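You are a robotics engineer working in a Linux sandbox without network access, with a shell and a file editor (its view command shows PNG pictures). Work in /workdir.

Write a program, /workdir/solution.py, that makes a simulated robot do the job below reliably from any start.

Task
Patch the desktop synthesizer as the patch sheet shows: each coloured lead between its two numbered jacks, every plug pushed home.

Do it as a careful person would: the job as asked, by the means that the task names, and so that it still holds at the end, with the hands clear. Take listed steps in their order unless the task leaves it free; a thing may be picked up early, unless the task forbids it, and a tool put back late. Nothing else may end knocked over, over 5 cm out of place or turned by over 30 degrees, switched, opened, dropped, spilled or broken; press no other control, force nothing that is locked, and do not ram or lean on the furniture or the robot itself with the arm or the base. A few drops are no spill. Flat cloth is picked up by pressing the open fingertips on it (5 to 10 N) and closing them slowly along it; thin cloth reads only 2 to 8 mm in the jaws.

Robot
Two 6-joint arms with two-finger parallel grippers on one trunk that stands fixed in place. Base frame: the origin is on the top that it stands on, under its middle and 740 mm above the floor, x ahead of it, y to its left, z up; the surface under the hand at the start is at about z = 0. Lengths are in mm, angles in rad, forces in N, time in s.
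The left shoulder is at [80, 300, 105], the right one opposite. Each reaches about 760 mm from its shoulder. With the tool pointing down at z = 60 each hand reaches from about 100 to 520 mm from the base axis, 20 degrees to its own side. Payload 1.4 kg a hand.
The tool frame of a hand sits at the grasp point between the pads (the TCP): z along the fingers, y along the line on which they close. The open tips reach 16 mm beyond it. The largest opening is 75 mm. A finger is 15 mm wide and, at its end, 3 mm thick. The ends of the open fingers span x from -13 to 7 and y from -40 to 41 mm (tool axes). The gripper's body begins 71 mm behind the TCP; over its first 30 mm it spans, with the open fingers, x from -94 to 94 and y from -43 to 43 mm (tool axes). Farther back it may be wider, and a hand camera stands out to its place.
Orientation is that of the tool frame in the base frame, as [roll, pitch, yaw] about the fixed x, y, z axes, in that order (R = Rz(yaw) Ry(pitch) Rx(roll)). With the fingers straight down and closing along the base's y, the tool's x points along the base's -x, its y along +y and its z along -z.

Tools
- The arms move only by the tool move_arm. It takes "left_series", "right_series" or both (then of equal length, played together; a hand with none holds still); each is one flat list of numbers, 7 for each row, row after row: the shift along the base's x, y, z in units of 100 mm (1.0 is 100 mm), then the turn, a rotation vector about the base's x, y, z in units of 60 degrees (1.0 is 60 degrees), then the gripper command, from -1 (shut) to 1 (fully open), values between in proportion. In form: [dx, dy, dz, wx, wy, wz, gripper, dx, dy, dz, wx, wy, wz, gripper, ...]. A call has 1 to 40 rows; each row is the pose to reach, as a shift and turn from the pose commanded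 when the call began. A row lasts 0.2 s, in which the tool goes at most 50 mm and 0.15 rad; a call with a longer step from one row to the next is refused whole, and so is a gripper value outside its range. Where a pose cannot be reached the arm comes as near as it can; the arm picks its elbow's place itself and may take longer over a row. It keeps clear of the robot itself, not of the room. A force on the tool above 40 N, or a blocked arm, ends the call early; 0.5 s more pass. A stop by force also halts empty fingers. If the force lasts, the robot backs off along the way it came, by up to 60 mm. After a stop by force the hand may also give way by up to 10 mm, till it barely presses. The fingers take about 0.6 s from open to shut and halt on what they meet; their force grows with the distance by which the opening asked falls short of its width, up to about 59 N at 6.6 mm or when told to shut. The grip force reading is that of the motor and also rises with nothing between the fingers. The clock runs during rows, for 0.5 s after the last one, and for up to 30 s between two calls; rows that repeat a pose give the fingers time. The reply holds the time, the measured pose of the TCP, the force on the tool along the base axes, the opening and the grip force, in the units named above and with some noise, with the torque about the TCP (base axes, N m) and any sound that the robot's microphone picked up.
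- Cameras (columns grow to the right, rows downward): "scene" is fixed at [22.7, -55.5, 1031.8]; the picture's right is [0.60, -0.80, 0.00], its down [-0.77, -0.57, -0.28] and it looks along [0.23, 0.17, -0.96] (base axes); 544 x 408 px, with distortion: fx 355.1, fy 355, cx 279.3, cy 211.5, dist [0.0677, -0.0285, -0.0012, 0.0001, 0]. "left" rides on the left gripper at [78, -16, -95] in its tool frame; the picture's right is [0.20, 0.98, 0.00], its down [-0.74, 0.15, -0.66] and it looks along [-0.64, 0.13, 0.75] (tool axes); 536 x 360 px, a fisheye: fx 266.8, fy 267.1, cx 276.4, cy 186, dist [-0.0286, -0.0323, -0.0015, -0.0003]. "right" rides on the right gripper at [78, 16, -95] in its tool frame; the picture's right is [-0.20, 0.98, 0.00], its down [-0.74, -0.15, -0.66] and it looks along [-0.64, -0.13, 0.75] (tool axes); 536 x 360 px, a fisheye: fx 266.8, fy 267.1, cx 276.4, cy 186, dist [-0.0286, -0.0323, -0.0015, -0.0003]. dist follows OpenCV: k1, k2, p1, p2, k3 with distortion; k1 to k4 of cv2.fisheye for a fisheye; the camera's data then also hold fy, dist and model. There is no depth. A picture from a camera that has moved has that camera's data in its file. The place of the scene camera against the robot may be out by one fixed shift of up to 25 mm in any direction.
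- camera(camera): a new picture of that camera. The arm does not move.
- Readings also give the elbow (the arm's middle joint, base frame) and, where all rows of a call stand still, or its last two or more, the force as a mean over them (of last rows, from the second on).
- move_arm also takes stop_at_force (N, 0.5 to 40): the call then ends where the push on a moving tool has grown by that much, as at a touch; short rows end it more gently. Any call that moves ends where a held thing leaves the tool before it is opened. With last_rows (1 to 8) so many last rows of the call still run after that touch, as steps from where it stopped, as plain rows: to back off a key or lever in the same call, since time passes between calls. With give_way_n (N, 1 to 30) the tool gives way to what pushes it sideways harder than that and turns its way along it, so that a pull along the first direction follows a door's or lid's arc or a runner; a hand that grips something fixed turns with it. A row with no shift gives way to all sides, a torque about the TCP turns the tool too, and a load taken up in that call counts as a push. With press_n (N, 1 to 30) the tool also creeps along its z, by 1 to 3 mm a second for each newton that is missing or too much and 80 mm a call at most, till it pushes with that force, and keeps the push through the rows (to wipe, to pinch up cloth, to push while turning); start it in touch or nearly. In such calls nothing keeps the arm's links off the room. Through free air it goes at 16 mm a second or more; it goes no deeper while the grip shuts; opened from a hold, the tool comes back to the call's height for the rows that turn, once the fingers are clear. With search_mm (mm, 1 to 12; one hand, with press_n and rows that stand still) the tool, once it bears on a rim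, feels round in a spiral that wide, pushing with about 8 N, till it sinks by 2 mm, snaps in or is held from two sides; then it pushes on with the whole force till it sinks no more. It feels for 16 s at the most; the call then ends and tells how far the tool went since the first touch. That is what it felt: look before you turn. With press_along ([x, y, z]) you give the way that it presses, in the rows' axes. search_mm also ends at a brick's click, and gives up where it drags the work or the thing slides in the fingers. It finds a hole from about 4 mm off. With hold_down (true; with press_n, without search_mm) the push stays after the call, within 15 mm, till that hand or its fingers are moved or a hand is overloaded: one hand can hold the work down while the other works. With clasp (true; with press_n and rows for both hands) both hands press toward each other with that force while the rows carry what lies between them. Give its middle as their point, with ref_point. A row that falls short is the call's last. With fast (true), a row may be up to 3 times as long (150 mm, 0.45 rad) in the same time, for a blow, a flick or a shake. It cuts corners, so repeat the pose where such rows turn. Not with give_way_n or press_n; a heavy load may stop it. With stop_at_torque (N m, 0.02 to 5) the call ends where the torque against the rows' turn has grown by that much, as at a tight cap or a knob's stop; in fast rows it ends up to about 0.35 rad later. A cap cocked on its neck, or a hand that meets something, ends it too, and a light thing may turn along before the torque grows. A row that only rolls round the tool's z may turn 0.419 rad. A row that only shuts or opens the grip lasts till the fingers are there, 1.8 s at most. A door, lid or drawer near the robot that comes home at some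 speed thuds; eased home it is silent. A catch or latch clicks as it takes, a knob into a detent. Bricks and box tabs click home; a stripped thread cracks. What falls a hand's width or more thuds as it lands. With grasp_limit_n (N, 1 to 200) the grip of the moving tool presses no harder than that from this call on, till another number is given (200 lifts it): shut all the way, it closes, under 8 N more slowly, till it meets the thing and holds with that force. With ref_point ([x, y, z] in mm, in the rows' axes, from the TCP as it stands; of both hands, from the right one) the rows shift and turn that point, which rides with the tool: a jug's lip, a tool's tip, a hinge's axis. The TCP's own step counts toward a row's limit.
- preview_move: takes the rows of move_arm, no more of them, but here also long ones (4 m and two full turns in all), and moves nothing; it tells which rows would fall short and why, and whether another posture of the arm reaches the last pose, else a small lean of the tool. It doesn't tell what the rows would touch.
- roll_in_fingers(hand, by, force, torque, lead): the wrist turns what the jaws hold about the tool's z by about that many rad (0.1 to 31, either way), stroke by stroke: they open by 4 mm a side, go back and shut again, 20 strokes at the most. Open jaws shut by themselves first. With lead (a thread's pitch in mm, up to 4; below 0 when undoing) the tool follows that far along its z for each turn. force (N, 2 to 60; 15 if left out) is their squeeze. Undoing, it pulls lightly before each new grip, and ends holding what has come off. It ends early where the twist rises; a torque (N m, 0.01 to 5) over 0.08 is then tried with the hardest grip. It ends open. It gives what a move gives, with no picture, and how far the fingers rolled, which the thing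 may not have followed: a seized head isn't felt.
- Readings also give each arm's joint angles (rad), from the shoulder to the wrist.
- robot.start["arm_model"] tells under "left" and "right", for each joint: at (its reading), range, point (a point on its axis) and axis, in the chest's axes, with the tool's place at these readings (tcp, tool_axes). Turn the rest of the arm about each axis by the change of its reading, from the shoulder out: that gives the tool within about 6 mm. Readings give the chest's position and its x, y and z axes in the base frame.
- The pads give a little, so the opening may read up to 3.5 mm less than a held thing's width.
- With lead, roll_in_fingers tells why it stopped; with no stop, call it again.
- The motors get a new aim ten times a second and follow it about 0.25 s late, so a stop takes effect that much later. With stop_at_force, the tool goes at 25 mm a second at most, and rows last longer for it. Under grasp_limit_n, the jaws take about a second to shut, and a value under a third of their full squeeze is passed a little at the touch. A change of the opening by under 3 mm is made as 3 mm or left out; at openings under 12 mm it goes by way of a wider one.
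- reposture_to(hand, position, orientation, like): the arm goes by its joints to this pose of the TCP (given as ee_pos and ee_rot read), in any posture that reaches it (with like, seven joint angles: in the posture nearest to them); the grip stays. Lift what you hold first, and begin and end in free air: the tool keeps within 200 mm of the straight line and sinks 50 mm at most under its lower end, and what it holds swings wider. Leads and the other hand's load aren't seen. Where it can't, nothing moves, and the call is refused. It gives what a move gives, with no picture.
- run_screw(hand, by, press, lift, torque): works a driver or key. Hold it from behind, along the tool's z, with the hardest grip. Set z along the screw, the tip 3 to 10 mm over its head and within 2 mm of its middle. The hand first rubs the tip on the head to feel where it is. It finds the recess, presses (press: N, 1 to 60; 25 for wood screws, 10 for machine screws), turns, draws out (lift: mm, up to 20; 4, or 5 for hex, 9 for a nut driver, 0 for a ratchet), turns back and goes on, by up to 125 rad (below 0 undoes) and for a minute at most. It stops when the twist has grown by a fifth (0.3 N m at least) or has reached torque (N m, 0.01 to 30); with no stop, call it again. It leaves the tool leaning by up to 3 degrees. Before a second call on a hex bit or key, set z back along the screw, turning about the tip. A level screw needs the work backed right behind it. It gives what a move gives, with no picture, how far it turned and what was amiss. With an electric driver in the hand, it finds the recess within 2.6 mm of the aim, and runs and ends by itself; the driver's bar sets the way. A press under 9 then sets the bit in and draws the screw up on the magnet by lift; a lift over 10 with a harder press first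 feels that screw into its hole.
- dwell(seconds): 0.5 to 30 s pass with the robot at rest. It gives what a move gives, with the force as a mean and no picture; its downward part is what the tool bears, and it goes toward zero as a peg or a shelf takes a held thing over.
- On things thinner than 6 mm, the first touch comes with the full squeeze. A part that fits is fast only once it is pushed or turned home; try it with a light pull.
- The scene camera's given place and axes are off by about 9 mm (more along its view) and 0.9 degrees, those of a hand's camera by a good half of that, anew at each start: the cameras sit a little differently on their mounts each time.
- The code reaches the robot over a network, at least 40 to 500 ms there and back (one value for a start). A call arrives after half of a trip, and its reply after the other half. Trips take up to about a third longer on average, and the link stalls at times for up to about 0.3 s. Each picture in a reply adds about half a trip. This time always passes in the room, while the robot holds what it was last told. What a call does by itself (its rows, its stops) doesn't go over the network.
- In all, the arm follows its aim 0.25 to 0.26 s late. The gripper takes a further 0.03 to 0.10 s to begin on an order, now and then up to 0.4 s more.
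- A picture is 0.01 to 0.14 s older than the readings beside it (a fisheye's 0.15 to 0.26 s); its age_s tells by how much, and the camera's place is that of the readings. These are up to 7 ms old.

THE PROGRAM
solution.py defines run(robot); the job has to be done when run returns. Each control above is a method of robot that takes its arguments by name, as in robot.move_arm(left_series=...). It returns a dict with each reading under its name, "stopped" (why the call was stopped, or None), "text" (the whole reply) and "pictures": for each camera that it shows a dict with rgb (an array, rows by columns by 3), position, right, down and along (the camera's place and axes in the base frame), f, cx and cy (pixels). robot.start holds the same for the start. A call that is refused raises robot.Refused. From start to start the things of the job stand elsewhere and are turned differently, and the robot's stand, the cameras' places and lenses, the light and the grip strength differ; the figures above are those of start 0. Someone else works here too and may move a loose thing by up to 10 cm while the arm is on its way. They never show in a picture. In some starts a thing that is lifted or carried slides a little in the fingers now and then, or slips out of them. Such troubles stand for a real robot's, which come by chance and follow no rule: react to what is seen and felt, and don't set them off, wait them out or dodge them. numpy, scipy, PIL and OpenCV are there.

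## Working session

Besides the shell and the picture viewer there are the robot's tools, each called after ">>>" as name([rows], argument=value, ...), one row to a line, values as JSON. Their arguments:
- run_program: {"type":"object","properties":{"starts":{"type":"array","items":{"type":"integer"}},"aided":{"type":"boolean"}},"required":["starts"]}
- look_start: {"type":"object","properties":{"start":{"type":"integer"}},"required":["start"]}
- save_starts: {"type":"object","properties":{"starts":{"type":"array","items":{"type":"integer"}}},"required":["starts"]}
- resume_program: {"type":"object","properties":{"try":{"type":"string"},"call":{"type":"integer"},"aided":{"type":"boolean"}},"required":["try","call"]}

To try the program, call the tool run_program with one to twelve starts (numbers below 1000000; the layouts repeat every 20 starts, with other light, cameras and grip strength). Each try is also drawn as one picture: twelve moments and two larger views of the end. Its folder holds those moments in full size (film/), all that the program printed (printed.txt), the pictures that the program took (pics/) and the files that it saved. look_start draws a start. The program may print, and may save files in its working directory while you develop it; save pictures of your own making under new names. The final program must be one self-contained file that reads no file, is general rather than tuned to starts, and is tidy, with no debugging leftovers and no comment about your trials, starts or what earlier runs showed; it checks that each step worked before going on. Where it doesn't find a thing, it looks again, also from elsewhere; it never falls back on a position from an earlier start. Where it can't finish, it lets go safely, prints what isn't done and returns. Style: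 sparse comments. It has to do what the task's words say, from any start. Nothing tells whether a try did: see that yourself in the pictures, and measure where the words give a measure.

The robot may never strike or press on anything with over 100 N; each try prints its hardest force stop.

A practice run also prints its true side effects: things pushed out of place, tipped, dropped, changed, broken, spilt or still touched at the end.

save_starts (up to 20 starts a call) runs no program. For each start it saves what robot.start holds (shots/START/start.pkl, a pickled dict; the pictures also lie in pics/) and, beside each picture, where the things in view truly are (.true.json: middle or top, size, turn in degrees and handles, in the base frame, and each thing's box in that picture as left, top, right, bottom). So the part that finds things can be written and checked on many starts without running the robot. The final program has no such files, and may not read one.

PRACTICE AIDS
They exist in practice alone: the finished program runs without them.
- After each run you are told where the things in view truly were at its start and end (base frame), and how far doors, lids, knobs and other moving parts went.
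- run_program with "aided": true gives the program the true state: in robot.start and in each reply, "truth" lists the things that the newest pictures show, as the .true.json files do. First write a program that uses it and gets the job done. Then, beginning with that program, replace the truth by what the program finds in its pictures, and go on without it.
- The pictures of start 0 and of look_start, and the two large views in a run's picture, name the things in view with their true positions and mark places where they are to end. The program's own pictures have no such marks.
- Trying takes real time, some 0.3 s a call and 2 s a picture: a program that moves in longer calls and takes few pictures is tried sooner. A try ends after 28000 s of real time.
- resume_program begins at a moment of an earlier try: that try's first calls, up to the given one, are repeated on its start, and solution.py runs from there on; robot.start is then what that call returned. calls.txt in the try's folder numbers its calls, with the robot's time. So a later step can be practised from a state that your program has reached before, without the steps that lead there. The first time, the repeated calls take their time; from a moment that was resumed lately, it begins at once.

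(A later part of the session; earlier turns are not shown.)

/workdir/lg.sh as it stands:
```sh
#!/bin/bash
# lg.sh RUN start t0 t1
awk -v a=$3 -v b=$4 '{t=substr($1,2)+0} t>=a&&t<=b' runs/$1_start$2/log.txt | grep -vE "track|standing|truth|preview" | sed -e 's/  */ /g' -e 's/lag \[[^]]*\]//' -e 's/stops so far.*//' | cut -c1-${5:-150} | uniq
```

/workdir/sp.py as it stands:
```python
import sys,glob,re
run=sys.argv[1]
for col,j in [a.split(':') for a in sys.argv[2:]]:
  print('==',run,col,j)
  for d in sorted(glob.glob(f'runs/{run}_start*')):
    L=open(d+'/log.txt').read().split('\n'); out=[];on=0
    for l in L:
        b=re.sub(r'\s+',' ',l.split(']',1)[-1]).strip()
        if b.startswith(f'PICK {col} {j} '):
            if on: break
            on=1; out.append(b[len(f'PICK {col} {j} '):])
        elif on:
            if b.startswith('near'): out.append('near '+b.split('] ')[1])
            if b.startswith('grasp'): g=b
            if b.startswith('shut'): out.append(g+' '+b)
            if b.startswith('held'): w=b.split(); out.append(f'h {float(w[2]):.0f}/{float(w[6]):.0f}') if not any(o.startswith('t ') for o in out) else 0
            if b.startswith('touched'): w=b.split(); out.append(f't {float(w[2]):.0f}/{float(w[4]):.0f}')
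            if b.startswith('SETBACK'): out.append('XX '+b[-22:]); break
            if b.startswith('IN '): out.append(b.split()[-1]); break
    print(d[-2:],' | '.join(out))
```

```bash
cd /workdir; ./lg.sh 022 62 800 852 130 | grep -E "PICK|IN |mv|pic|carry" | head -60; echo; ./lg.sh 022 66 715 792 130 | grep -E "PICK|IN |mv|pic|carry|SETB" | head -70
```

```text
[800.9] mv l [275.7 125.4 94.2]  F [ 2.2 -3. 6.5] w 12.70
[800.9] pic 134 l land
[803.1] mv l [276. 125. 94.2]  F [ 1.9 -1.5 6.1] w 13.40
[806.0] mv l [244.4 118.4 100.4]  F [ 0.1 -0.8 -2.2] w 13.60
[806.0] pic 135 l arc
[808.6] mv l [244.2 118.4 100.7]  F [ 0.8 -1.3 -1.6] w 13.00
[809.9] mv l [246.2 118.4 95.7]  F [-1. -0.5 10.8] w 13.00
[811.2] mv l [248.2 119.6 86.4]  F [-0.9 -1.4 13.7] w 13.00
[812.5] mv l [247.4 120.4 75.8]  F [-1.4 -0.9 15.5] w 13.00 heard: snap
[813.8] mv l [248.8 118.8 76. ]  F [-1.3 0.9 -0.3] w 13.00
[813.8] pic 136 l let
[816.3] mv l [248.8 118.7 76.3]  F [-0.5 0.9 -0.5] w 25.90
[818.2] mv l [237.2 115.7 104.1]  F [ 0.3 0.9 -1.6] w 25.90
[820.1] mv l [205.3 106.6 169.1]  F [ 0.1 2.7 -2.8] w 25.90
[822.4] mv l [185.3 119.3 209.3]  F [-0.9 -0.1 -2.5] w 25.90
[822.4] IN blue 12 True
[825.9] mv l [232.8 399.9 151.4]  F [ 0.1 -0.3 1.2] w 25.90
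[825.9] pic 137 l seek
[825.9] PICK blue 13 [-53.2 240. -35.8] -31 0
[830.2] mv l [280.1 409. 80.6]  F [-3.3 -0.8 -1.2] w 25.90
[830.2] pic 138 l near
[832.4] mv l [242.5 347. 60.9]  F [2.6 2.4 1.1] w 25.90
[832.4] pic 139 l near
[835.3] mv l [235.9 340.5 44.1]  F [2.2 2. 0.9] w 25.90
[837.2] mv l [233.9 337. 27.4]  F [3.6 1.2 8.4] w 25.80
[838.9] mv l [235.3 337.6 26.7]  F [3.5 1.8 5.5] w 12.70
[840.6] mv l [236.9 340.5 65.4]  F [-1.2 0. -1.7] w 12.70
[840.6] pic 140 l held
[840.6] carry 3 55.00
[849.5] mv l [244.1 87. 115.6]  F [-1.3 -3.1 0.6] w 12.70 heard: pop
[849.5] pic 141 l show

[716.3] mv l [309.7 182.3 28.6]  F [2.7 1.5 8.4] w 12.70
[717.9] mv l [309.3 185.1 65.6]  F [-1.2 -0.7 -1.6] w 12.70
[717.9] pic 130 l held
[717.9] carry 1 55.00
[724.5] mv l [239.3 -25.9 115.6]  F [-1.7 -2.3 2.1] w 12.70
[724.5] pic 131 l show
[727.0] mv l [232.6 -12.2 159.7]  F [ 0.5 4.2 -5.6] w 12.70
[729.7] mv l [219.5 108.8 182.1]  F [ 2.7 -3.9 0.2] w 12.70
[729.7] pic 132 l find
[729.7] carry 1 0.00
[736.7] mv l [206.4 -80.5 117.2]  F [-0.8 -0.7 1.5] w 12.70
[736.7] pic 133 l show
[739.6] mv l [206. -81.2 104.5]  F [0.1 2.8 5.2] w 12.70
[739.6] pic 134 l gauge
[742.8] mv l [218. -52.4 111.9]  F [ 0.7 -5.1 1. ] w 12.70
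[742.8] pic 135 l hover
[745.1] mv l [217.6 -52.3 111.7]  F [ 0. 2. -1.4] w 12.70
[746.0] mv l [218. -52.4 112.1]  F [ 0. 6.1 -2.3] w 12.70
[746.8] mv l [220. -51.9 113. ]  F [ 1.1 2.3 -0.7] w 12.70
[747.6] mv l [219.5 -52.6 112.7]  F [ 1. -1. 0.1] w 12.70
[749.3] mv l [220.2 -52.6 103.9]  F [-0.5 4.9 0.1] w 12.70
[752.9] mv l [216.5 -52.9 100.1]  F [1.3 4.8 1.7] w 12.70
[752.9] pic 136 l land
[755.1] mv l [217.3 -53. 100.6]  F [1.9 1.7 3.3] w 13.40
[757.9] mv l [195.2 -58.3 102. ]  F [ 0.7 -4.8 2.8] w 13.60
[757.9] pic 137 l arc
[760.0] mv l [194.9 -58.4 102. ]  F [ 0.9 -3.3 0.5] w 13.00
[761.3] mv l [196.8 -58. 93.5]  F [ 0.3 -3.1 5.9] w 13.00
[762.5] mv l [196.1 -57. 85.4]  F [-1.3 -1. 11. ] w 13.00
[763.8] mv l [195.7 -57.3 79.2]  F [ 0.1 -2.6 21. ] w 13.00 heard: snap
[765.0] mv l [195.3 -57.8 81.1]  F [ 0.6 0.7 -0.4] w 13.00
[765.0] pic 138 l let
[767.5] mv l [195.5 -58.3 81.8]  F [-0.8 -1.4 0.6] w 26.00
[769.3] mv l [184.2 -61.6 113.8]  F [ 0.3 5.2 -1.3] w 26.00
[771.1] mv l [151.1 -71.9 176.2]  F [ 1.6 -1.3 0.4] w 26.00
[773.6] mv l [139.7 -74.1 214.3]  F [-2.1 1.9 -1.7] w 26.00
[773.6] IN blue 12 True
[778.1] mv l [106. 140.6 188.9]  F [-1.1 -1.1 -1.9] w 26.00
[778.1] pic 139 l seek
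[778.1] PICK blue 13 [ 34.7 254. -29.1] -63 12
[782.4] mv l [282.2 214.9 94.6]  F [-0.4 -1.3 1.7] w 26.00
[782.4] pic 140 l near
[784.6] mv l [211.4 180.3 68.3]  F [ 1.8 -0.9 1.2] w 26.00
[784.6] pic 141 l near
[786.8] mv l [210.7 175.4 61.2]  F [4. 0.9 7.5] w 25.80
[788.8] mv l [212.1 170.2 49.4]  F [ 3.2 6.1 20.8] w 25.50
[790.4] mv l [204.3 165.1 48.9]  F [-1.4 2.6 19.2] w 0.00
[790.4] SETBACK blue 13 the grasp missed
[790.4] pic 142 s setback
```

```bash
cd /workdir; for r in 022 024; do python sp.py $r green:5 purple:3 yellow:11 | cut -c1-175; done; grep -n "VAR\|START\|CAP" dbg.py | head
```

```text
== 022 green 5
61 [-66.5 286.3 -34.8] -48 2 | near -47 4 0.92 3 | grasp [73. 0. 0.1] shut [-1.9 -3.9 1.1] 12.70 | h 73/24 | h 73/24 | t 67/24 | True
62 [-71.4 287.2 -35.1] -49 0 | near -47 3 1.00 2 | grasp [73. 4. 0.] shut [-3.3 -3.7 1.7] 12.80 | h 73/20 | h 74/20 | t 67/20 | True
63 [-66.5 286.5 -34.7] -45 1 | near -47 6 0.99 4 | grasp [66.7 0. 0. ] shut [-0.9 -0.5 0.5] 12.50 | h 75/31 | h 75/31 | t 71/32 | True
64 [-62.8 288.8 -33.4] -50 2 | near -49 4 0.92 6 | grasp [69. 8. 0.] shut [-1. -2.3 6.9] 12.80 | h 70/21 | h 70/21 | t 65/21 | False
65 [-65.4 284.8 -33.9] -42 0 | near -45 5 0.95 1 | grasp [73. 0. 0.2] shut [-1. -2.7 0.7] 12.70 | h 74/20 | h 74/20 | t 67/21 | True
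66 [ 20.5 241.9 -35.1] 157 -2 | XX plug lies out of reach
67 [-66.5 289.1 -33.5] -47 0 | near -47 4 1.00 4 | grasp [69. 8. 0.] shut [-2.1 -2. 5.7] 12.60 | h 69/21 | h 70/21 | t 62/22 | True
68 [-66.8 287.8 -32.2] -47 0 | near -48 -1 1.00 1 | grasp [73. 0. 0.] shut [-1.1 -4.1 0.5] 12.60 | h 73/23 | h 73/23 | t 68/23 | True
69 [-63.5 293.6 -32.9] -45 0 | near -50 2 0.96 1 | grasp [69. 8. 0.] shut [-2.9 -3.1 5.6] 12.80 | h 69/19 | h 69/19 | t 63/20 | True
70 [-67.5 292.4 -28.2] -52 13 | near -49 5 1.00 11 | grasp [69. 4. 0.] shut [-3.3 -1.7 2.7] 12.60 | h 69/20 | h 68/20 | t 63/21 | True
71 [-62.8 294.9 -30. ] -49 8 | near -50 6 1.00 13 | grasp [69. 4. 0.9] shut [-3.1 -4.1 6.1] 12.60 | h 69/21 | h 69/21 | t 64/22 | False
72 [-62.4 295.9 -25.6] -51 15 | near -49 7 1.00 10 | grasp [61.4 0. 0. ] shut [-0.3 0.6 2.5] 12.80 | h 61/21 | h 61/21 | t 64/20 | True
== 022 purple 3
61 [ 7.9 -325.1 -34.3] 64 2 | near 62 0 0.88 0 | grasp [65. 0. 0.] shut [-2.7 0.9 0.2] 12.70 | h 65/22 | h 65/21 | t 62/22 | True
62 [ 6.9 -326.8 -30.1] 59 1 | near 62 5 0.90 7 | grasp [65. 0. 0.] shut [-2.7 -0.5 -4.7] 12.60 | h 66/21 | h 66/21 | t 64/21 | True
63 [ 10.7 -324.7 -34.5] 62 2 | near 62 3 0.86 9 | grasp [65. 0. 0.] shut [-1.9 1.3 1.8] 12.90 | h 65/23 | h 65/23 | t 61/24 | t 60/24 | True
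64 [ 4.3 -324.5 -25.5] 75 17 | near 61 -2 0.97 9 | grasp [65. 0. 0.] shut [-4.8 2. -0.2] 12.80 | h 65/21 | h 65/21 | t 65/21 | True
65 [ 10.8 -325.9 -35.8] 61 0 | near 63 1 0.87 0 | grasp [65. 0. 0.] shut [-3.4 1.1 1.1] 12.70 | h 65/21 | h 65/21 | t 61/22 | True
66 [ 5.3 -323.4 -29.6] 71 11 | near 64 2 0.94 10 | grasp [65. 0. 0.] shut [-1.8 0.1 -1.3] 12.70 | h 65/20 | h 65/20 | t 62/20 | True
67 [ 4.6 -324.7 -25.3] 73 18 | near 61 3 0.86 12 | grasp [65. 0. 0.] shut [-3.5 -0.6 1.1] 12.60 | h 65/22 | h 65/22 | t 64/22 | True
68 [ 9.2 -324.7 -34. ] 66 6 | near 63 2 0.96 8 | grasp [65. 0. 0.] shut [-2.6 0.7 1. ] 12.60 | h 65/20 | h 65/20 | t 62/21 | True
69 [ 13.5 -326.1 -39.9] 58 0 | near 57 0 0.97 2 | grasp [65. 0. 0.] shut [-2.5 1.6 4. ] 12.80 | h 64/22 | h 65/22 | t 64/22 | True
70 [ 10.5 -324.5 -34.3] 68 13 | near 60 2 0.87 8 | grasp [65. 0. 0.1] shut [-3. 1.2 5.2] 12.60 | h 65/23 | h 64/23 | t 60/24 | True
71 [ 5.8 -324.9 -30.1] 70 11 | near 62 0 0.90 7 | grasp [65. 0. 0.] shut [-1.1 0. 0.9] 12.80 | h 65/22 | h 65/22 | t 63/22 | True
72 [ 11.9 -324.9 -34.5] 62 3 | near 62 3 0.94 -2 | grasp [65. 0. 0.] shut [-1.1 1.2 0.9] 12.80 | h 64/21 | h 64/21 | t 62/21 | t 62/21 | True
== 022 yellow 11
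61 [-71.4 346.8 -32.3] -45 7 | near -53 21 0.95 6 | grasp [58.9 0. 0. ] shut [-0.2 -0.3 -5.8] 12.50 | h 59/16 | h 59/16 | t 62/16 | XX the plug was drawn out
62 [-77.3 340.8 -32.6] -43 -5 | near -46 9 0.92 -4 | grasp [59.9 0. 0. ] shut [-1.8 -1. -2.8] 12.70 | h 60/18 | h 60/18 | t 61/18 | True
63 [-72.4 347.5 -34.6] -46 1 | near -53 15 0.91 6 | grasp [61.7 0. 0. ] shut [ 0.1 0.3 -6.4] 12.90 | h 63/20 | h 63/20 | t 66/19 | True
64 [-68.8 350.8 -32.5] -54 7 | near -56 7 0.96 9 | grasp [61. 0. 0.] shut [-1.7 -0.1 -0.3] 12.80 | h 60/18 | h 61/19 | t 68/18 | True
65 [-69.9 357.8 -32.7] -58 7 | near -55 7 0.91 6 | grasp [61. 0. 0.] shut [-1.8 -1. -1.9] 12.90 | h 61/17 | h 61/18 | t 65/17 | True
66 
67 
68 [-68.2 352.6 -30.5] -56 9 | near -54 5 0.97 9 | grasp [65. 0. 0.] shut [-4.8 -0.7 0.4] 12.60 | h 65/17 | h 64/17 | t 65/17 | True
69 [-63.8 346.9 -33.3] -63 5 | near -62 3 0.95 9 | grasp [65. 0. 0.] shut [-0.9 -1. 1.2] 12.80 | h 64/19 | h 64/19 | t 63/19 | True
70 
71 [-69.4 357.1 -30.8] -57 10 | near -59 13 0.93 11 | grasp [59. 0. 0.] shut [-0.9 1.1 -6. ] 12.80 | h 60/19 | h 60/19 | t 62/18 | True
72 [-68.5 351.5 -30.8] -54 8 | near -54 14 0.95 12 | grasp [58.7 0. 0. ] shut [ 0.2 -0.7 -5.9] 12.80 | h 58/19 | h 58/19 | t 63/19 | True
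== 024 green 5
75 [-70.7 292.4 -32.6] -49 3 | near -51 -4 1.00 0 | grasp [63. 4. 0.6] shut [-4.4 -4.1 5.5] 12.60 | h 62/20 | h 62/20 | t 60/21 | True
76 [-72.8 288.9 -32.4] -44 3 | near -47 5 1.00 12 | grasp [65.2 0. 0. ] shut [-1.3 -0.9 -1.1] 12.70 | h 66/22 | h 65/23 | t 67/22 | True
77 [-64.9 294.7 -33.6] -52 2 | near -49 4 0.98 3 | grasp [62.2 4. 0. ] shut [-3.3 -4.3 5.8] 12.40 | h 62/21 | h 62/21 | t 62/21 | True
78 [-68.2 294.4 -34.7] -46 2 | near -49 2 1.00 3 | grasp [63. 4. 0.1] shut [-3.8 -4.8 4.8] 12.60 | h 63/20 | h 63/20 | t 62/20 | True
79 [-67.3 294.7 -33.3] -45 1 | near -48 6 0.99 2 | grasp [63.5 0. 0. ] shut [-0.6 -1.2 -2.5] 12.80 | h 64/20 | h 64/21 | t 66/20 | True
80 [-72.2 282.9 -33.5] -49 0 | near -46 4 0.93 0 | grasp [65.8 0. 0. ] shut [-1. -1.7 -0.1] 12.80 | h 66/21 | h 66/21 | t 68/21 | True
81 [-69.4 283.8 -36.3] -40 1 | near -43 5 0.86 2 | grasp [65. 0. 0.] shut [-0.5 -2.2 -0.4] 12.60 | h 65/22 | h 65/22 | t 66/22 | True
82 [-74.2 292.6 -35.8] -46 0 | near -46 5 0.97 6 | grasp [64.8 0. 0. ] shut [-0.6 0.2 -1.1] 12.80 | h 64/19 | h 65/19 | t 67/19 | True
83 [-69.7 287.7 -36.3] -47 -1 | near -52 0 0.99 0 | grasp [67. 0. 0.1] shut [ 0.9 -4.2 5.9] 12.60 | h 66/32 | h 67/33 | t 67/33 | True
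84 [-68.3 292.7 -34.6] -43 0 | near -47 4 0.95 1 | grasp [65.6 0. 0. ] shut [-0.6 -1.5 0. ] 12.80 | h 65/21 | h 66/21 | t 67/21 | True
85 [-69.8 293. -35.3] -43 0 | near -47 5 0.99 7 | grasp [60.8 4. 0. ] shut [-2.4 -3.2 3.2] 12.70 | h 61/22 | h 61/22 | t 61/22 | True
86 [ 13.9 249.6 -33.8] -37 -5 | near -46 -5 0.94 0 | grasp [75. 16. 0.] shut [4.8 2.2 3.4] 12.40 | h 75/27 | h 76/27 | t 71/27 | True
== 024 purple 3
75 [ 5.7 -323.9 -31.5] 70 10 | near 63 3 0.78 4 | grasp [59. 0. 0.] shut [-1.1 0.6 -1. ] 12.90 | h 58/19 | h 59/20 | t 63/19 | True
76 [ 11.1 -325.4 -36.1] 61 1 | near 62 3 0.93 1 | grasp [59. 0. 0.] shut [-3.3 0.9 -1.2] 12.70 | h 60/20 | h 60/20 | t 59/21 | t 57/21 | True
77 [ 13.7 -327. -41.2] 58 -1 | near 61 2 0.75 4 | grasp [59. 0. 0.] shut [-3. 1.1 2.9] 12.60 | h 59/20 | h 59/20 | t 61/20 | True
78 [ 7. -324.3 -32.8] 68 7 | near 63 1 0.90 7 | grasp [59. 0. 0.] shut [-3.5 1.5 -2. ] 12.60 | h 59/19 | h 60/19 | t 60/19 | t 60/19 | t 60/19 | t 59/19 | True
79 [ 10.9 -326. -38.8] 62 0 | near 61 -3 0.87 0 | grasp [59. 0. 0.] shut [-3.8 1.7 1.6] 12.80 | h 59/19 | h 60/19 | t 63/19 | True
80 [ 8.9 -326.3 -34.6] 64 5 | near 60 -1 0.93 6 | grasp [59. 0. 0.] shut [-1.8 0.6 -1.9] 12.80 | h 60/19 | h 60/20 | t 63/19 | True
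81 [ 4.7 -325.2 -31.1] 68 9 | near 58 -3 0.96 7 | grasp [59. 0. 0.] shut [-3. 1.3 -2.9] 12.60 | h 59/19 | h 59/19 | t 63/18 | True
82 [ 6.7 -323.7 -29. ] 68 11 | near 60 3 0.83 8 | grasp [58.8 0. 0. ] shut [-3.8 0.5 -3.6] 12.70 | h 60/18 | h 60/18 | t 63/18 | True
83 [ 9.7 -323.8 -35.7] 61 1 | near 60 3 0.95 1 | grasp [59. 0. 0.] shut [-2.4 0.1 -0.9] 12.60 | h 59/18 | h 61/18 | t 61/18 | True
84 [ 5.4 -324.9 -28.6] 69 10 | near 61 1 0.84 7 | grasp [63. 0. 0.] shut [-2.3 0.7 -3.5] 12.80 | h 63/20 | h 64/20 | t 69/20 | True
85 [ 9.6 -323.3 -33.8] 62 3 | near 60 0 0.94 0 | grasp [59. 0. 0.] shut [-2.8 0.8 -0.6] 12.70 | h 59/18 | h 60/19 | t 63/18 | True
86 [ 5.8 -324.9 -32.7] 66 7 | near 62 2 0.86 7 | grasp [59. 0. 0.] shut [-3. -0. -2.5] 12.70 | h 59/16 | h 59/16 | t 60/16 | True
== 024 yellow 11
75 [-68.5 355.6 -32. ] -56 9 | near -56 2 0.94 5 | grasp [59. 0. 0.] shut [-5.1 -2.5 -1.8] 12.90 | h 59/17 | h 60/17 | t 62/17 | True
76 [-63.4 355.7 -30.7] -56 9 | near -57 10 0.87 6 | grasp [59.6 0. 0. ] shut [-0.1 -0.9 -4.9] 12.70 | h 60/20 | h 60/19 | t 61/19 | True
77 [-71.6 351.3 -33.2] -50 3 | near -52 7 0.99 5 | grasp [59.1 0. 0. ] shut [-1.5 -0.8 -2.4] 12.60 | h 60/17 | h 60/18 | t 65/17 | True
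78 [-59.1 360.2 -35.3] -59 0 | near -59 5 0.98 2 | grasp [60.9 0. 0. ] shut [-2.4 -2.1 -1.8] 12.60 | h 62/20 | h 62/20 | t 66/20 | True
79 [-66.6 359.4 -32.1] -56 7 | near -58 11 0.92 7 | grasp [58.8 0. 0. ] shut [-0.6 0.5 -5.9] 12.80 | h 60/18 | h 60/18 | t 63/17 | True
80 [-67.6 355.8 -31.1] -55 9 | near -56 17 0.95 9 | grasp [60.7 0. 0. ] shut [-0.6 0.3 -6. ] 12.80 | h 60/18 | h 61/17 | t 62/17 | False
81 
82 [-68.9 356.4 -35.1] -58 6 | near -55 0 0.95 3 | grasp [59. 0. 0.] shut [-2.4 -0.4 0.4] 12.80 | h 58/16 | h 58/16 | t 61/16 | t 64/17 | True
83 
84 [-71.4 346.4 -33.2] -50 3 | near -51 16 0.92 4 | grasp [62. 0. 0.] shut [-1. -0.5 -6.2] 12.60 | h 62/17 | h 62/16 | t 67/16 | True
85 [-68.1 355.2 -33.3] -58 5 | near -57 9 0.98 9 | grasp [60.9 0. 0. ] shut [-2.8 -0.9 -7.7] 12.70 | h 60/17 | h 62/17 | t 69/17 | True
86 [-67.6 356.1 -31.4] -59 7 | near -59 11 0.90 8 | grasp [58.5 0. 0. ] shut [-1.9 -0.5 -4.7] 12.70 | h 59/19 | h 59/19 | t 63/19 | True
9:FAILS=[0]; CAP=(8,1500)
11:VARIANT=0
12:def over(): return FAILS[0]>=CAP[0] or T[0]>CAP[1]
38:    global VARIANT
39:    VARIANT=int(robot.start['pictures']['left']['rgb'][::7,::7].sum())%2; log('variant',VARIANT)
```

```bash
cd /workdir; awk '{t=substr($1,2)+0} t>=754&&t<=782' runs/024_start81/log.txt | grep -vE "track|standing|truth" | sed 's/  */ /g' | cut -c1-330; echo; awk '{t=substr($1,2)+0} t>=936&&t<=950' runs/024_start83/log.txt | grep -vE "track|standing|truth" | sed 's/  */ /g' | cut -c1-330;  echo; awk '{t=substr($1,2)+0} t>=905&&t<=945' runs/024_start82/log.txt | grep -vE "track|standing|truth" | sed 's/  */ /g' | cut -c1-330
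```

```text
[754.7] mv l [131.9 184.3 57.3] lag [-0.1 0. 0. 0. 0. 0. ] F [-1.3 1.8 6. ] w 26.00
[756.7] mv l [129.6 182.9 142.2] lag [ 0.6 -0.7 -1.8 1.9 1.3 -0.1] F [ 1.2 1.2 -2. ] w 26.00
[757.6] mv l [129.3 182.5 142. ] lag [0. 0. 0. 0.1 0.1 0. ] F [ 0.5 0.8 -0.8] w 26.00
[761.4] mv l [145.4 384.8 149.7] lag [-0.4 -0.2 0.2 0.1 -0.3 -0.3] F [ 2. -0.8 1.2] w 26.00
[761.4] pic 146 l seek
[761.4] plug blue [-72.4 205.1 -35. ] -93 -6 1.00 
[761.4] PICK blue 13 [-72.4 205.1 -35. ] -93 -6
[761.4] preview left hand would fall short: row 1, 2, 3 (row 1: the arm would meet the robot's body; short by 192.0 mm and 1.204 rad; no clear posture reaches the last pose from here; it does with the tool turned by [0.14, 0.175, 0.14] rad about the base axes)
[761.4] preview left hand would fall short: row 1, 2, 3 (row 1: the arm would meet the robot's body; short by 194.0 mm and 1.187 rad; no clear posture reaches the last pose from here; it does with the tool turned by [-0.017, 0.244, 0.07] rad about the base axes)
[761.4] preview left hand would fall short: row 1, 2, 3 (row 1: the arm would meet the robot's body; short by 189.0 mm and 1.187 rad; no clear posture reaches the last pose from here; it does with the tool turned by [0.14, 0.175, 0.122] rad about the base axes)
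[761.4] preview left hand would fall short: row 1, 2, 3 (row 1: the arm would meet the robot's body; short by 189.0 mm and 1.169 rad; no clear posture reaches the last pose from here; it does with the tool turned by [-0.017, 0.262, 0.052] rad about the base axes)
[761.4] preview left hand would fall short: row 1, 2, 3 (row 1: the arm would meet the robot's body; short by 185.0 mm and 1.169 rad; no clear posture reaches the last pose from here; it does with the tool turned by [0.157, 0.175, 0.122] rad about the base axes)
[761.4] preview left hand would fall short: row 1, 2, 3 (row 1: the arm would meet the robot's body; short by 192.0 mm and 1.169 rad; no clear posture reaches the last pose from here; it does with the tool turned by [-0.017, 0.244, 0.07] rad about the base axes)
[761.4] preview left hand would fall short: row 1, 2, 3 (row 1: the arm would meet the robot's body; short by 195.0 mm and 1.204 rad; no clear posture reaches the last pose from here; it does with the tool turned by [-0.035, 0.244, 0.07] rad about the base axes)
[761.4] preview left hand would fall short: row 1, 2, 3 (row 1: the arm would meet the robot's body; short by 183.0 mm and 1.152 rad; no clear posture reaches the last pose from here; it does with the tool turned by [0.157, 0.175, 0.105] rad about the base axes)
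[761.4] preview left hand would fall short: row 1, 2, 3 (row 1: the arm would meet the robot's body; short by 186.0 mm and 1.187 rad; no clear posture reaches the last pose from here; it does with the tool turned by [0.157, 0.175, 0.122] rad about the base axes)
[761.4] preview left hand would fall short: row 1, 2, 3 (row 1: the arm would meet the robot's body; short by 185.0 mm and 1.152 rad; no clear posture reaches the last pose from here; it does with the tool turned by [-0.017, 0.262, 0.052] rad about the base axes)
[761.4] preview left hand would fall short: row 1, 2, 3 (row 1: the arm would meet the robot's body; short by 182.0 mm and 1.152 rad; no clear posture reaches the last pose from here; it does with the tool turned by [0.0, 0.262, 0.035] rad about the base axes)
[761.4] preview left hand would fall short: row 1, 2, 3 (row 1: the arm would meet the robot's body; short by 194.0 mm and 1.187 rad; no clear posture reaches the last pose from here; it does with the tool turned by [-0.035, 0.244, 0.087] rad about the base axes)
[761.4] preview left hand would fall short: row 1, 2, 3 (row 1: the arm would meet the robot's body; short by 188.0 mm and 1.152 rad; another posture of the arm reaches the last pose)
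[761.4] preview left hand would fall short: row 1, 2, 3 (row 1: the arm would meet the robot's body; short by 179.0 mm and 1.134 rad; no clear posture reaches the last pose from here; it does with the tool turned by [0.175, 0.175, 0.105] rad about the base axes)
[761.4] preview left hand would fall short: row 1, 2, 3 (row 1: the arm would meet the robot's body; short by 179.0 mm and 1.152 rad; no clear posture reaches the last pose from here; it does with the tool turned by [0.035, 0.524, 0.0] rad about the base axes)
[761.4] preview left hand would fall short: row 1, 2, 3 (row 1: the arm would meet the robot's body; short by 182.0 mm and 1.134 rad; no clear posture reaches the last pose from here; it does with the tool turned by [0.0, 0.262, 0.052] rad about the base axes)
[761.4] preview left hand would fall short: row 1, 2, 3 (row 1: the arm would meet the robot's body; short by 182.0 mm and 1.169 rad; no clear posture reaches the last pose from here; it does with the tool turned by [0.332, 0.349, 0.209] rad about the base axes)
[761.4] preview left hand would fall short: row 1, 2, 3 (row 1: the arm would meet the robot's body; short by 178.0 mm and 1.117 rad; no clear posture reaches the last pose from here; it does with the tool turned by [0.0, 0.262, 0.035] rad about the base axes)
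[761.4] preview left hand would fall short: row 1, 2, 3 (row 1: the arm would meet the robot's body; short by 190.0 mm and 1.169 rad; another posture of the arm reaches the last pose)
[761.4] preview left hand would fall short: row 1, 2, 3 (row 1: the arm would meet the robot's body; short by 184.0 mm and 1.134 rad; another posture of the arm reaches the last pose)
[761.4] preview left hand would fall short: row 1, 2, 3 (row 1: the arm would meet the robot's body; short by 174.0 mm and 1.117 rad; no clear posture reaches the last pose from here; it does with the tool turned by [0.175, 0.175, 0.087] rad about the base axes)
[761.4] preview left hand would fall short: row 1, 2, 3 (row 1: the arm would meet the robot's body; short by 175.0 mm and 1.117 rad; no clear posture reaches the last pose from here; it does with the tool turned by [0.175, 0.175, 0.087] rad about the base axes)
[761.4] preview left hand would fall short: row 1, 2, 3 (row 1: the arm would meet the robot's body; short by 177.0 mm and 1.1 rad; another posture of the arm reaches the last pose)
[761.4] preview left hand would fall short: row 1, 2, 3 (row 1: the arm would meet the robot's body; short by 186.0 mm and 1.152 rad; another posture of the arm reaches the last pose)
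[761.4] preview left hand would fall short: row 1, 2, 3 (row 1: the arm would meet the robot's body; short by 180.0 mm and 1.117 rad; another posture of the arm reaches the last pose)
[761.4] preview left hand would fall short: row 1, 2, 3 (row 1: the arm would meet the robot's body; short by 173.0 mm and 1.082 rad; no clear posture reaches the last pose from here; it does with the tool turned by [0.0, 0.262, 0.035] rad about the base axes)
[761.4] preview left hand would fall short: row 1, 2, 3 (row 1: the arm would meet the robot's body; short by 183.0 mm and 1.134 rad; another posture of the arm reaches the last pose)
[761.4] preview left hand would fall short: row 1, 2, 3 (row 1: the arm would meet the robot's body; short by 170.0 mm and 1.082 rad; no clear posture reaches the last pose from here; it does with the tool turned by [0.175, 0.175, 0.07] rad about the base axes)
[761.4] preview left hand would fall short: row 1, 2, 3 (row 1: the arm would meet the robot's body; short by 170.0 mm and 1.065 rad; no clear posture reaches the last pose from here; it does with the tool turned by [0.017, 0.262, 0.017] rad about the base axes)
[761.4] preview left hand would fall short: row 1, 2, 3 (row 1: the arm would meet the robot's body; short by 173.0 mm and 1.082 rad; another posture of the arm reaches the last pose)
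[761.4] preview left hand would fall short: row 1, 2, 3 (row 1: the arm would meet the robot's body; short by 175.0 mm and 1.134 rad; no clear posture reaches the last pose from here; it does with the tool turned by [0.349, 0.349, 0.175] rad about the base axes)
[761.4] preview left hand would fall short: row 1, 2, 3 (row 1: the arm would meet the robot's body; short by 176.0 mm and 1.1 rad; another posture of the arm reaches the last pose)
[761.4] preview left hand would fall short: row 1, 2, 3 (row 1: the arm would meet the robot's body; short by 172.0 mm and 1.117 rad; no clear posture reaches the last pose from here; it does with the tool turned by [0.052, 0.524, -0.017] rad about the base axes)
[761.4] preview left hand would fall short: row 1, 2, 3 (row 1: the arm would meet the robot's body; short by 178.0 mm and 1.117 rad; another posture of the arm reaches the last pose)
[761.4] preview left hand would fall short: row 1, 2, 3 (row 1: the arm would meet the robot's body; short by 179.0 mm and 1.169 rad; no clear posture reaches the last pose from here; it does with the tool turned by [0.349, 0.349, 0.192] rad about the base axes)
[761.4] preview left hand would fall short: row 1, 2, 3 (row 1: the arm would meet the robot's body; short by 169.0 mm and 1.065 rad; another posture of the arm reaches the last pose)
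[761.4] preview left hand would fall short: row 1, 2, 3 (row 1: the arm would meet the robot's body; short by 166.0 mm and 1.065 rad; no clear posture reaches the last pose from here; it does with the tool turned by [0.017, 0.262, 0.0] rad about the base axes)
[761.4] preview left hand would fall short: row 1, 2, 3 (row 1: the arm would meet the robot's body; short by 167.0 mm and 1.047 rad; no clear posture reaches the last pose from here; it does with the tool turned by [0.017, 0.262, 0.017] rad about the base axes)
[761.4] preview left hand would fall short: row 1, 2, 3 (row 1: the arm would meet the robot's body; short by 168.0 mm and 1.065 rad; no clear posture reaches the last pose from here; it does with the tool turned by [0.052, 0.524, -0.035] rad about the base axes)
[761.4] preview left hand would fall short: row 1, 2, 3 (row 1: the arm would meet the robot's body; short by 162.0 mm and 1.03 rad; no clear posture reaches the last pose from here; it does with the tool turned by [0.017, 0.262, 0.0] rad about the base axes)
[761.4] preview left hand would fall short: row 1, 2, 3 (row 1: the arm would meet the robot's body; short by 168.0 mm and 1.1 rad; no clear posture reaches the last pose from here; it does with the tool turned by [0.07, 0.524, -0.052] rad about the base axes)
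[761.4] preview left hand would fall short: row 1, 2, 3 (row 1: the arm would meet the robot's body; short by 164.0 mm and 1.047 rad; no clear posture reaches the last pose from here; it does with the tool turned by [0.192, 0.175, 0.052] rad about the base axes)
[761.4] preview left hand would fall short: row 1, 2, 3 (row 1: the arm would meet the robot's body; short by 165.0 mm and 1.03 rad; another posture of the arm reaches the last pose)
[761.4] preview left hand would fall short: row 1, 2, 3 (row 1: the arm would meet the robot's body; short by 173.0 mm and 1.134 rad; no clear posture reaches the last pose from here; it does with the tool turned by [0.367, 0.332, 0.157] rad about the base axes)
[761.4] preview left hand would fall short: row 1, 2, 3 (row 1: the arm would meet the robot's body; short by 164.0 mm and 1.065 rad; no clear posture reaches the last pose from here; it does with the tool turned by [0.07, 0.524, -0.052] rad about the base axes)
[761.4] preview left hand would fall short: row 1, 2, 3 (row 1: the arm would meet the robot's body; short by 176.0 mm and 1.152 rad; no clear posture reaches the last pose from here; it does with the tool turned by [0.367, 0.332, 0.175] rad about the base axes)
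[761.4] preview left hand would fall short: row 1, 2, 3 (row 1: the arm would meet the robot's body; short by 161.0 mm and 1.012 rad; no clear posture reaches the last pose from here; it does with the tool turned by [0.017, 0.262, 0.017] rad about the base axes)
[761.4] preview left hand would fall short: row 1, 2, 3 (row 1: the arm would meet the robot's body; short by 174.0 mm and 1.082 rad; another posture of the arm reaches the last pose)
[761.4] preview left hand would fall short: row 1, 2, 3 (row 1: the arm would meet the robot's body; short by 158.0 mm and 1.012 rad; no clear posture reaches the last pose from here; it does with the tool turned by [0.017, 0.262, -0.017] rad about the base axes)
[761.4] preview left hand would fall short: row 1, 2, 3 (row 1: the arm would meet the robot's body; short by 170.0 mm and 1.065 rad; another posture of the arm reaches the last pose)
[761.4] preview left hand would fall short: row 1, 2, 3 (row 1: the arm would meet the robot's body; short by 167.0 mm and 1.047 rad; another posture of the arm reaches the last pose)
[761.4] preview left hand would fall short: row 1, 2, 3 (row 1: the arm would meet the robot's body; short by 159.0 mm and 1.03 rad; no clear posture reaches the last pose from here; it does with the tool turned by [0.052, 0.524, -0.07] rad about the base axes)
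[761.4] preview left hand would fall short: row 1, 2, 3 (row 1: the arm would meet the robot's body; short by 156.0 mm and 0.995 rad; no clear posture reaches the last pose from here; it does with the tool turned by [0.017, 0.262, 0.0] rad about the base axes)
[761.4] preview left hand would fall short: row 1, 2, 3 (row 1: the arm would meet the robot's body; short by 167.0 mm and 1.117 rad; no clear posture reaches the last pose from here; it does with the tool turned by [0.087, 0.506, -0.087] rad about the base axes)
[761.4] preview left hand would fall short: row 1, 2, 3 (row 1: the arm would meet the robot's body; short by 162.0 mm and 1.065 rad; no clear posture reaches the last pose from here; it does with the tool turned by [0.07, 0.506, -0.087] rad about the base axes)
[761.4] preview left hand would fall short: row 1, 2, 3 (row 1: the arm would meet the robot's body; short by 173.0 mm and 1.169 rad; no clear posture reaches the last pose from here; it does with the tool turned by [0.087, 0.506, -0.087] rad about the base axes)
[761.4] preview left hand would fall short: row 1, 2, 3 (row 1: the arm would meet the robot's body; short by 153.0 mm and 0.995 rad; no clear posture reaches the last pose from here; it does with the tool turned by [0.017, 0.262, -0.035] rad about the base axes)
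[761.4] preview left hand would fall short: row 1, 2, 3 (row 1: the arm would meet the robot's body; short by 158.0 mm and 0.995 rad; another posture of the arm reaches the last pose)
[761.4] preview left hand would fall short: row 1, 2, 3 (row 1: the arm would meet the robot's body; short by 163.0 mm and 1.03 rad; another posture of the arm reaches the last pose)
[761.4] preview left hand would fall short: row 1, 2, 3 (row 1: the arm would meet the robot's body; short by 154.0 mm and 1.012 rad; no clear posture reaches the last pose from here; it does with the tool turned by [0.07, 0.506, -0.087] rad about the base axes)
[761.4] preview left hand would fall short: row 1, 2, 3 (row 1: the arm would meet the robot's body; short by 152.0 mm and 0.977 rad; no clear posture reaches the last pose from here; it does with the tool turned by [0.017, 0.262, -0.017] rad about the base axes)
< truncated lines 69-269 >
...nd 0.698 rad; another posture of the arm reaches the last pose)
[942.4] preview left hand would fall short: row 1, 2, 3, 4, 5 (row 1: the arm would meet the robot's body; short by 207.0 mm and 0.785 rad; another posture of the arm reaches the last pose)
[942.4] preview left hand would fall short: row 1, 2, 3, 4, 5 (row 1: the arm would meet the robot's body; short by 207.0 mm and 0.785 rad; another posture of the arm reaches the last pose)
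[942.4] preview left hand would fall short: row 1, 2, 3, 4, 5 (row 1: the arm would meet the robot's body; short by 208.0 mm and 0.785 rad; another posture of the arm reaches the last pose)
[942.4] preview left hand would fall short: row 1, 2, 3, 4, 5 (row 1: the arm would meet the robot's body; short by 206.0 mm and 0.593 rad; another posture of the arm reaches the last pose)
[942.4] preview left hand would fall short: row 1, 2, 3, 4, 5 (row 1: the arm would meet the robot's body; short by 206.0 mm and 0.593 rad; another posture of the arm reaches the last pose)
[942.4] preview left hand would fall short: row 1, 2, 3, 4, 5 (row 1: the arm would meet the robot's body; short by 205.0 mm and 1.274 rad; another posture of the arm reaches the last pose)
[942.4] preview left hand would fall short: row 1, 2, 3, 4, 5 (row 1: the arm would meet the robot's body; short by 205.0 mm and 1.274 rad; another posture of the arm reaches the last pose)
[942.4] preview left hand would fall short: row 1, 2, 3, 4, 5 (row 1: the arm would meet the robot's body; short by 207.0 mm and 0.576 rad; another posture of the arm reaches the last pose)
[942.4] preview left hand would fall short: row 1, 2, 3, 4, 5 (row 1: the arm would meet the robot's body; short by 205.0 mm and 1.274 rad; another posture of the arm reaches the last pose)
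[942.4] preview left hand would fall short: row 1, 2, 3, 4, 5 (row 1: the arm would meet the robot's body; short by 207.0 mm and 0.698 rad; another posture of the arm reaches the last pose)
[942.4] preview left hand would fall short: row 1, 2, 3, 4, 5 (row 1: the arm would meet the robot's body; short by 207.0 mm and 0.698 rad; another posture of the arm reaches the last pose)
[942.4] preview left hand would fall short: row 1, 2, 3, 4, 5 (row 1: the arm would meet the robot's body; short by 207.0 mm and 0.698 rad; another posture of the arm reaches the last pose)
[942.4] preview left hand would fall short: row 1, 2, 3, 4, 5 (row 1: the arm would meet the robot's body; short by 206.0 mm and 0.593 rad; another posture of the arm reaches the last pose)
[942.4] preview left hand would fall short: row 1, 2, 3, 4, 5 (row 1: the arm would meet the robot's body; short by 206.0 mm and 0.593 rad; another posture of the arm reaches the last pose)
[942.4] preview left hand would fall short: row 1, 2, 3, 4, 5 (row 1: the arm would meet the robot's body; short by 207.0 mm and 0.576 rad; another posture of the arm reaches the last pose)
[942.4] preview left hand would fall short: row 1, 2, 3, 4, 5 (row 1: the arm would meet the robot's body; short by 206.0 mm and 0.593 rad; another posture of the arm reaches the last pose)
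[942.4] preview left hand would fall short: row 1, 2, 3, 4, 5 (row 1: the arm would meet the robot's body; short by 206.0 mm and 0.593 rad; another posture of the arm reaches the last pose)
[942.4] preview left hand would fall short: row 1, 2, 3, 4, 5 (row 1: the arm would meet the robot's body; short by 207.0 mm and 0.576 rad; another posture of the arm reaches the last pose)
[942.4] preview left hand would fall short: row 1, 2, 3, 4, 5 (row 1: the arm would meet the robot's body; short by 206.0 mm and 0.593 rad; another posture of the arm reaches the last pose)
[942.4] preview left hand would fall short: row 1, 2, 3, 4, 5 (row 1: the arm would meet the robot's body; short by 206.0 mm and 0.593 rad; another posture of the arm reaches the last pose)
[942.4] preview left hand would fall short: row 1, 2, 3, 4, 5 (row 1: the arm would meet the robot's body; short by 207.0 mm and 0.576 rad; another posture of the arm reaches the last pose)
[942.4] preview left hand would fall short: row 1, 2, 3, 4, 5 (row 1: the arm would meet the robot's body; short by 205.0 mm and 0.506 rad; another posture of the arm reaches the last pose)
[942.4] preview left hand would fall short: row 1, 2, 3, 4, 5 (row 1: the arm would meet the robot's body; short by 205.0 mm and 0.506 rad; another posture of the arm reaches the last pose)
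[942.4] preview left hand would fall short: row 1, 2, 3, 4, 5 (row 1: the arm would meet the robot's body; short by 205.0 mm and 0.489 rad; another posture of the arm reaches the last pose)
[942.4] preview left hand would fall short: row 1, 2, 3, 4, 5 (row 1: the arm would meet the robot's body; short by 205.0 mm and 0.506 rad; another posture of the arm reaches the last pose)
[942.4] preview left hand would fall short: row 1, 2, 3, 4, 5 (row 1: the arm would meet the robot's body; short by 205.0 mm and 0.506 rad; another posture of the arm reaches the last pose)
[942.4] preview left hand would fall short: row 1, 2, 3, 4, 5 (row 1: the arm would meet the robot's body; short by 205.0 mm and 0.489 rad; another posture of the arm reaches the last pose)
[942.4] preview left hand would fall short: row 1, 2, 3, 4, 5 (row 1: the arm would meet the robot's body; short by 204.0 mm and 1.396 rad; another posture of the arm reaches the last pose)
[942.4] preview left hand would fall short: row 1, 2, 3, 4, 5 (row 1: the arm would meet the robot's body; short by 204.0 mm and 1.396 rad; another posture of the arm reaches the last pose)
[942.4] preview left hand would fall short: row 1, 2, 3, 4, 5 (row 1: the arm would meet the robot's body; short by 204.0 mm and 1.379 rad; another posture of the arm reaches the last pose)
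[942.4] preview left hand would fall short: row 1, 2, 3, 4, 5 (row 1: the arm would meet the robot's body; short by 202.0 mm and 0.454 rad; another posture of the arm reaches the last pose)
[942.4] preview left hand would fall short: row 1, 2, 3, 4, 5 (row 1: the arm would meet the robot's body; short by 202.0 mm and 0.454 rad; another posture of the arm reaches the last pose)
[942.4] preview left hand would fall short: row 1, 2, 3, 4, 5 (row 1: the arm would meet the robot's body; short by 202.0 mm and 0.419 rad; another posture of the arm reaches the last pose)
[942.4] preview left hand would fall short: row 1, 2, 3, 4, 5 (row 1: the arm would meet the robot's body; short by 202.0 mm and 0.454 rad; another posture of the arm reaches the last pose)
[942.4] preview left hand would fall short: row 1, 2, 3, 4, 5 (row 1: the arm would meet the robot's body; short by 202.0 mm and 0.454 rad; another posture of the arm reaches the last pose)
[942.4] preview left hand would fall short: row 1, 2, 3, 4, 5 (row 1: the arm would meet the robot's body; short by 204.0 mm and 1.396 rad; another posture of the arm reaches the last pose)
[942.4] preview left hand would fall short: row 1, 2, 3, 4, 5 (row 1: the arm would meet the robot's body; short by 204.0 mm and 1.396 rad; another posture of the arm reaches the last pose)
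[942.4] preview left hand would fall short: row 1, 2, 3, 4, 5 (row 1: the arm would meet the robot's body; short by 202.0 mm and 0.419 rad; another posture of the arm reaches the last pose)
[942.4] preview left hand would fall short: row 1, 2, 3, 4, 5 (row 1: the arm would meet the robot's body; short by 204.0 mm and 1.379 rad; another posture of the arm reaches the last pose)
[942.4] preview left hand would fall short: row 1, 2, 3, 4, 5 (row 1: the arm would meet the robot's body; short by 205.0 mm and 0.506 rad; another posture of the arm reaches the last pose)
[942.4] preview left hand would fall short: row 1, 2, 3, 4, 5 (row 1: the arm would meet the robot's body; short by 205.0 mm and 0.506 rad; another posture of the arm reaches the last pose)
[942.4] preview left hand would fall short: row 1, 2, 3, 4, 5 (row 1: the arm would meet the robot's body; short by 205.0 mm and 0.489 rad; another posture of the arm reaches the last pose)
[942.4] preview left hand would fall short: row 1, 2, 3, 4, 5 (row 1: the arm would meet the robot's body; short by 197.0 mm and 0.419 rad; another posture of the arm reaches the last pose)
[942.4] preview left hand would fall short: row 1, 2, 3, 4, 5 (row 1: the arm would meet the robot's body; short by 197.0 mm and 0.419 rad; another posture of the arm reaches the last pose)
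[942.4] preview left hand would fall short: row 1, 2, 3, 4, 5 (row 1: the arm would meet the robot's body; short by 197.0 mm and 0.401 rad; another posture of the arm reaches the last pose)
[942.4] preview left hand would fall short: row 1, 2, 3, 4, 5 (row 1: the arm would meet the robot's body; short by 197.0 mm and 0.419 rad; another posture of the arm reaches the last pose)
[942.4] preview left hand would fall short: row 1, 2, 3, 4, 5 (row 1: the arm would meet the robot's body; short by 197.0 mm and 0.419 rad; another posture of the arm reaches the last pose)
[942.4] preview left hand would fall short: row 1, 2, 3, 4, 5 (row 1: the arm would meet the robot's body; short by 197.0 mm and 0.401 rad; another posture of the arm reaches the last pose)
[942.4] preview left hand would fall short: row 1, 2, 3, 4, 5 (row 1: the arm would meet the robot's body; short by 205.0 mm and 0.506 rad; another posture of the arm reaches the last pose)
[942.4] preview left hand would fall short: row 1, 2, 3, 4, 5 (row 1: the arm would meet the robot's body; short by 205.0 mm and 0.506 rad; another posture of the arm reaches the last pose)
[942.4] preview left hand would fall short: row 1, 2, 3, 4, 5 (row 1: the arm would meet the robot's body; short by 205.0 mm and 0.489 rad; another posture of the arm reaches the last pose)
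[942.4] preview left hand would fall short: row 1, 2, 3, 4, 5 (row 1: the arm would meet the robot's body; short by 202.0 mm and 0.454 rad; another posture of the arm reaches the last pose)
[942.4] preview left hand would fall short: row 1, 2, 3, 4, 5 (row 1: the arm would meet the robot's body; short by 202.0 mm and 0.454 rad; another posture of the arm reaches the last pose)
[942.4] preview left hand would fall short: row 1, 2, 3, 4, 5 (row 1: the arm would meet the robot's body; short by 202.0 mm and 0.419 rad; another posture of the arm reaches the last pose)
[942.4] preview left hand would fall short: row 1, 2, 3, 4, 5 (row 1: the arm would meet the robot's body; short by 197.0 mm and 0.419 rad; another posture of the arm reaches the last pose)
[942.4] preview left hand would fall short: row 1, 2, 3, 4, 5 (row 1: the arm would meet the robot's body; short by 197.0 mm and 0.419 rad; another posture of the arm reaches the last pose)
[942.4] preview left hand would fall short: row 1, 2, 3, 4, 5 (row 1: the arm would meet the robot's body; short by 197.0 mm and 0.401 rad; another posture of the arm reaches the last pose)
[942.4] preview left hand would fall short: row 1, 2, 3, 4, 5 (row 1: the arm would meet the robot's body; short by 187.0 mm and 0.384 rad; another posture of the arm reaches the last pose)
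[942.4] preview left hand would fall short: row 1, 2, 3, 4, 5 (row 1: the arm would meet the robot's body; short by 187.0 mm and 0.384 rad; another posture of the arm reaches the last pose)
[942.4] preview left hand would fall short: row 1, 2, 3, 4, 5 (row 1: the arm would meet the robot's body; short by 187.0 mm and 0.384 rad; another posture of the arm reaches the last pose)
[942.4] preview left hand would fall short: row 1, 2, 3, 4, 5 (row 1: the arm would meet the robot's body; short by 187.0 mm and 0.384 rad; another posture of the arm reaches the last pose)
[942.4] preview left hand would fall short: row 1, 2, 3, 4, 5 (row 1: the arm would meet the robot's body; short by 187.0 mm and 0.384 rad; another posture of the arm reaches the last pose)
[942.4] preview left hand would fall short: row 1, 2, 3, 4, 5 (row 1: the arm would meet the robot's body; short by 187.0 mm and 0.384 rad; another posture of the arm reaches the last pose)
[942.4] preview left hand would fall short: row 1, 2, 3, 4, 5 (row 1: the arm would meet the robot's body; short by 187.0 mm and 0.384 rad; another posture of the arm reaches the last pose)
[942.4] preview left hand would fall short: row 1, 2, 3, 4, 5 (row 1: the arm would meet the robot's body; short by 187.0 mm and 0.384 rad; another posture of the arm reaches the last pose)
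[942.4] preview left hand would fall short: row 1, 2, 3 (row 1: the arm would meet the robot's body; short by 187.0 mm and 0.384 rad; another posture of the arm reaches the last pose)
[942.4] preview left hand would fall short: row 1, 2, 3, 4, 5 (row 1: the arm would meet the robot's body; short by 187.0 mm and 0.384 rad; no clear posture reaches the last pose from here; it does with the tool turned by [-0.157, 0.209, -0.052] rad about the base axes)
[942.4] preview left hand would fall short: row 1, 2, 3, 4, 5 (row 1: the arm would meet the robot's body; short by 187.0 mm and 0.384 rad; no clear posture reaches the last pose from here; it does with the tool turned by [-0.157, 0.209, -0.052] rad about the base axes)
[942.4] preview left hand would fall short: row 1, 2, 3, 4, 5 (row 1: the arm would meet the robot's body; short by 187.0 mm and 0.384 rad; no clear posture reaches the last pose from here; it does with the tool turned by [-0.157, 0.209, -0.052] rad about the base axes)
[942.4] preview left hand would fall short: row 1, 2, 3, 4, 5 (row 1: the arm would meet the robot's body; short by 202.0 mm and 0.454 rad; another posture of the arm reaches the last pose)
[942.4] preview left hand would fall short: row 1, 2, 3, 4, 5 (row 1: the arm would meet the robot's body; short by 202.0 mm and 0.454 rad; another posture of the arm reaches the last pose)
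[942.4] preview left hand would fall short: row 1, 2, 3, 4, 5 (row 1: the arm would meet the robot's body; short by 202.0 mm and 0.419 rad; another posture of the arm reaches the last pose)
[942.4] preview left hand would fall short: row 1, 2, 3, 4, 5 (row 1: the arm would meet the robot's body; short by 197.0 mm and 0.419 rad; no clear posture reaches the last pose from here; it does with the tool turned by [0.0, 0.262, -0.035] rad about the base axes)
[942.4] preview left hand would fall short: row 1, 2, 3, 4, 5 (row 1: the arm would meet the robot's body; short by 197.0 mm and 0.419 rad; no clear posture reaches the last pose from here; it does with the tool turned by [0.0, 0.262, -0.035] rad about the base axes)
[942.4] preview left hand would fall short: row 1, 2, 3, 4, 5 (row 1: the arm would meet the robot's body; short by 197.0 mm and 0.401 rad; no clear posture reaches the last pose from here; it does with the tool turned by [0.0, 0.262, -0.035] rad about the base axes)
[942.4] stance [-80. 44. 29.] 25.75
[942.4] carry 3 30.00
```

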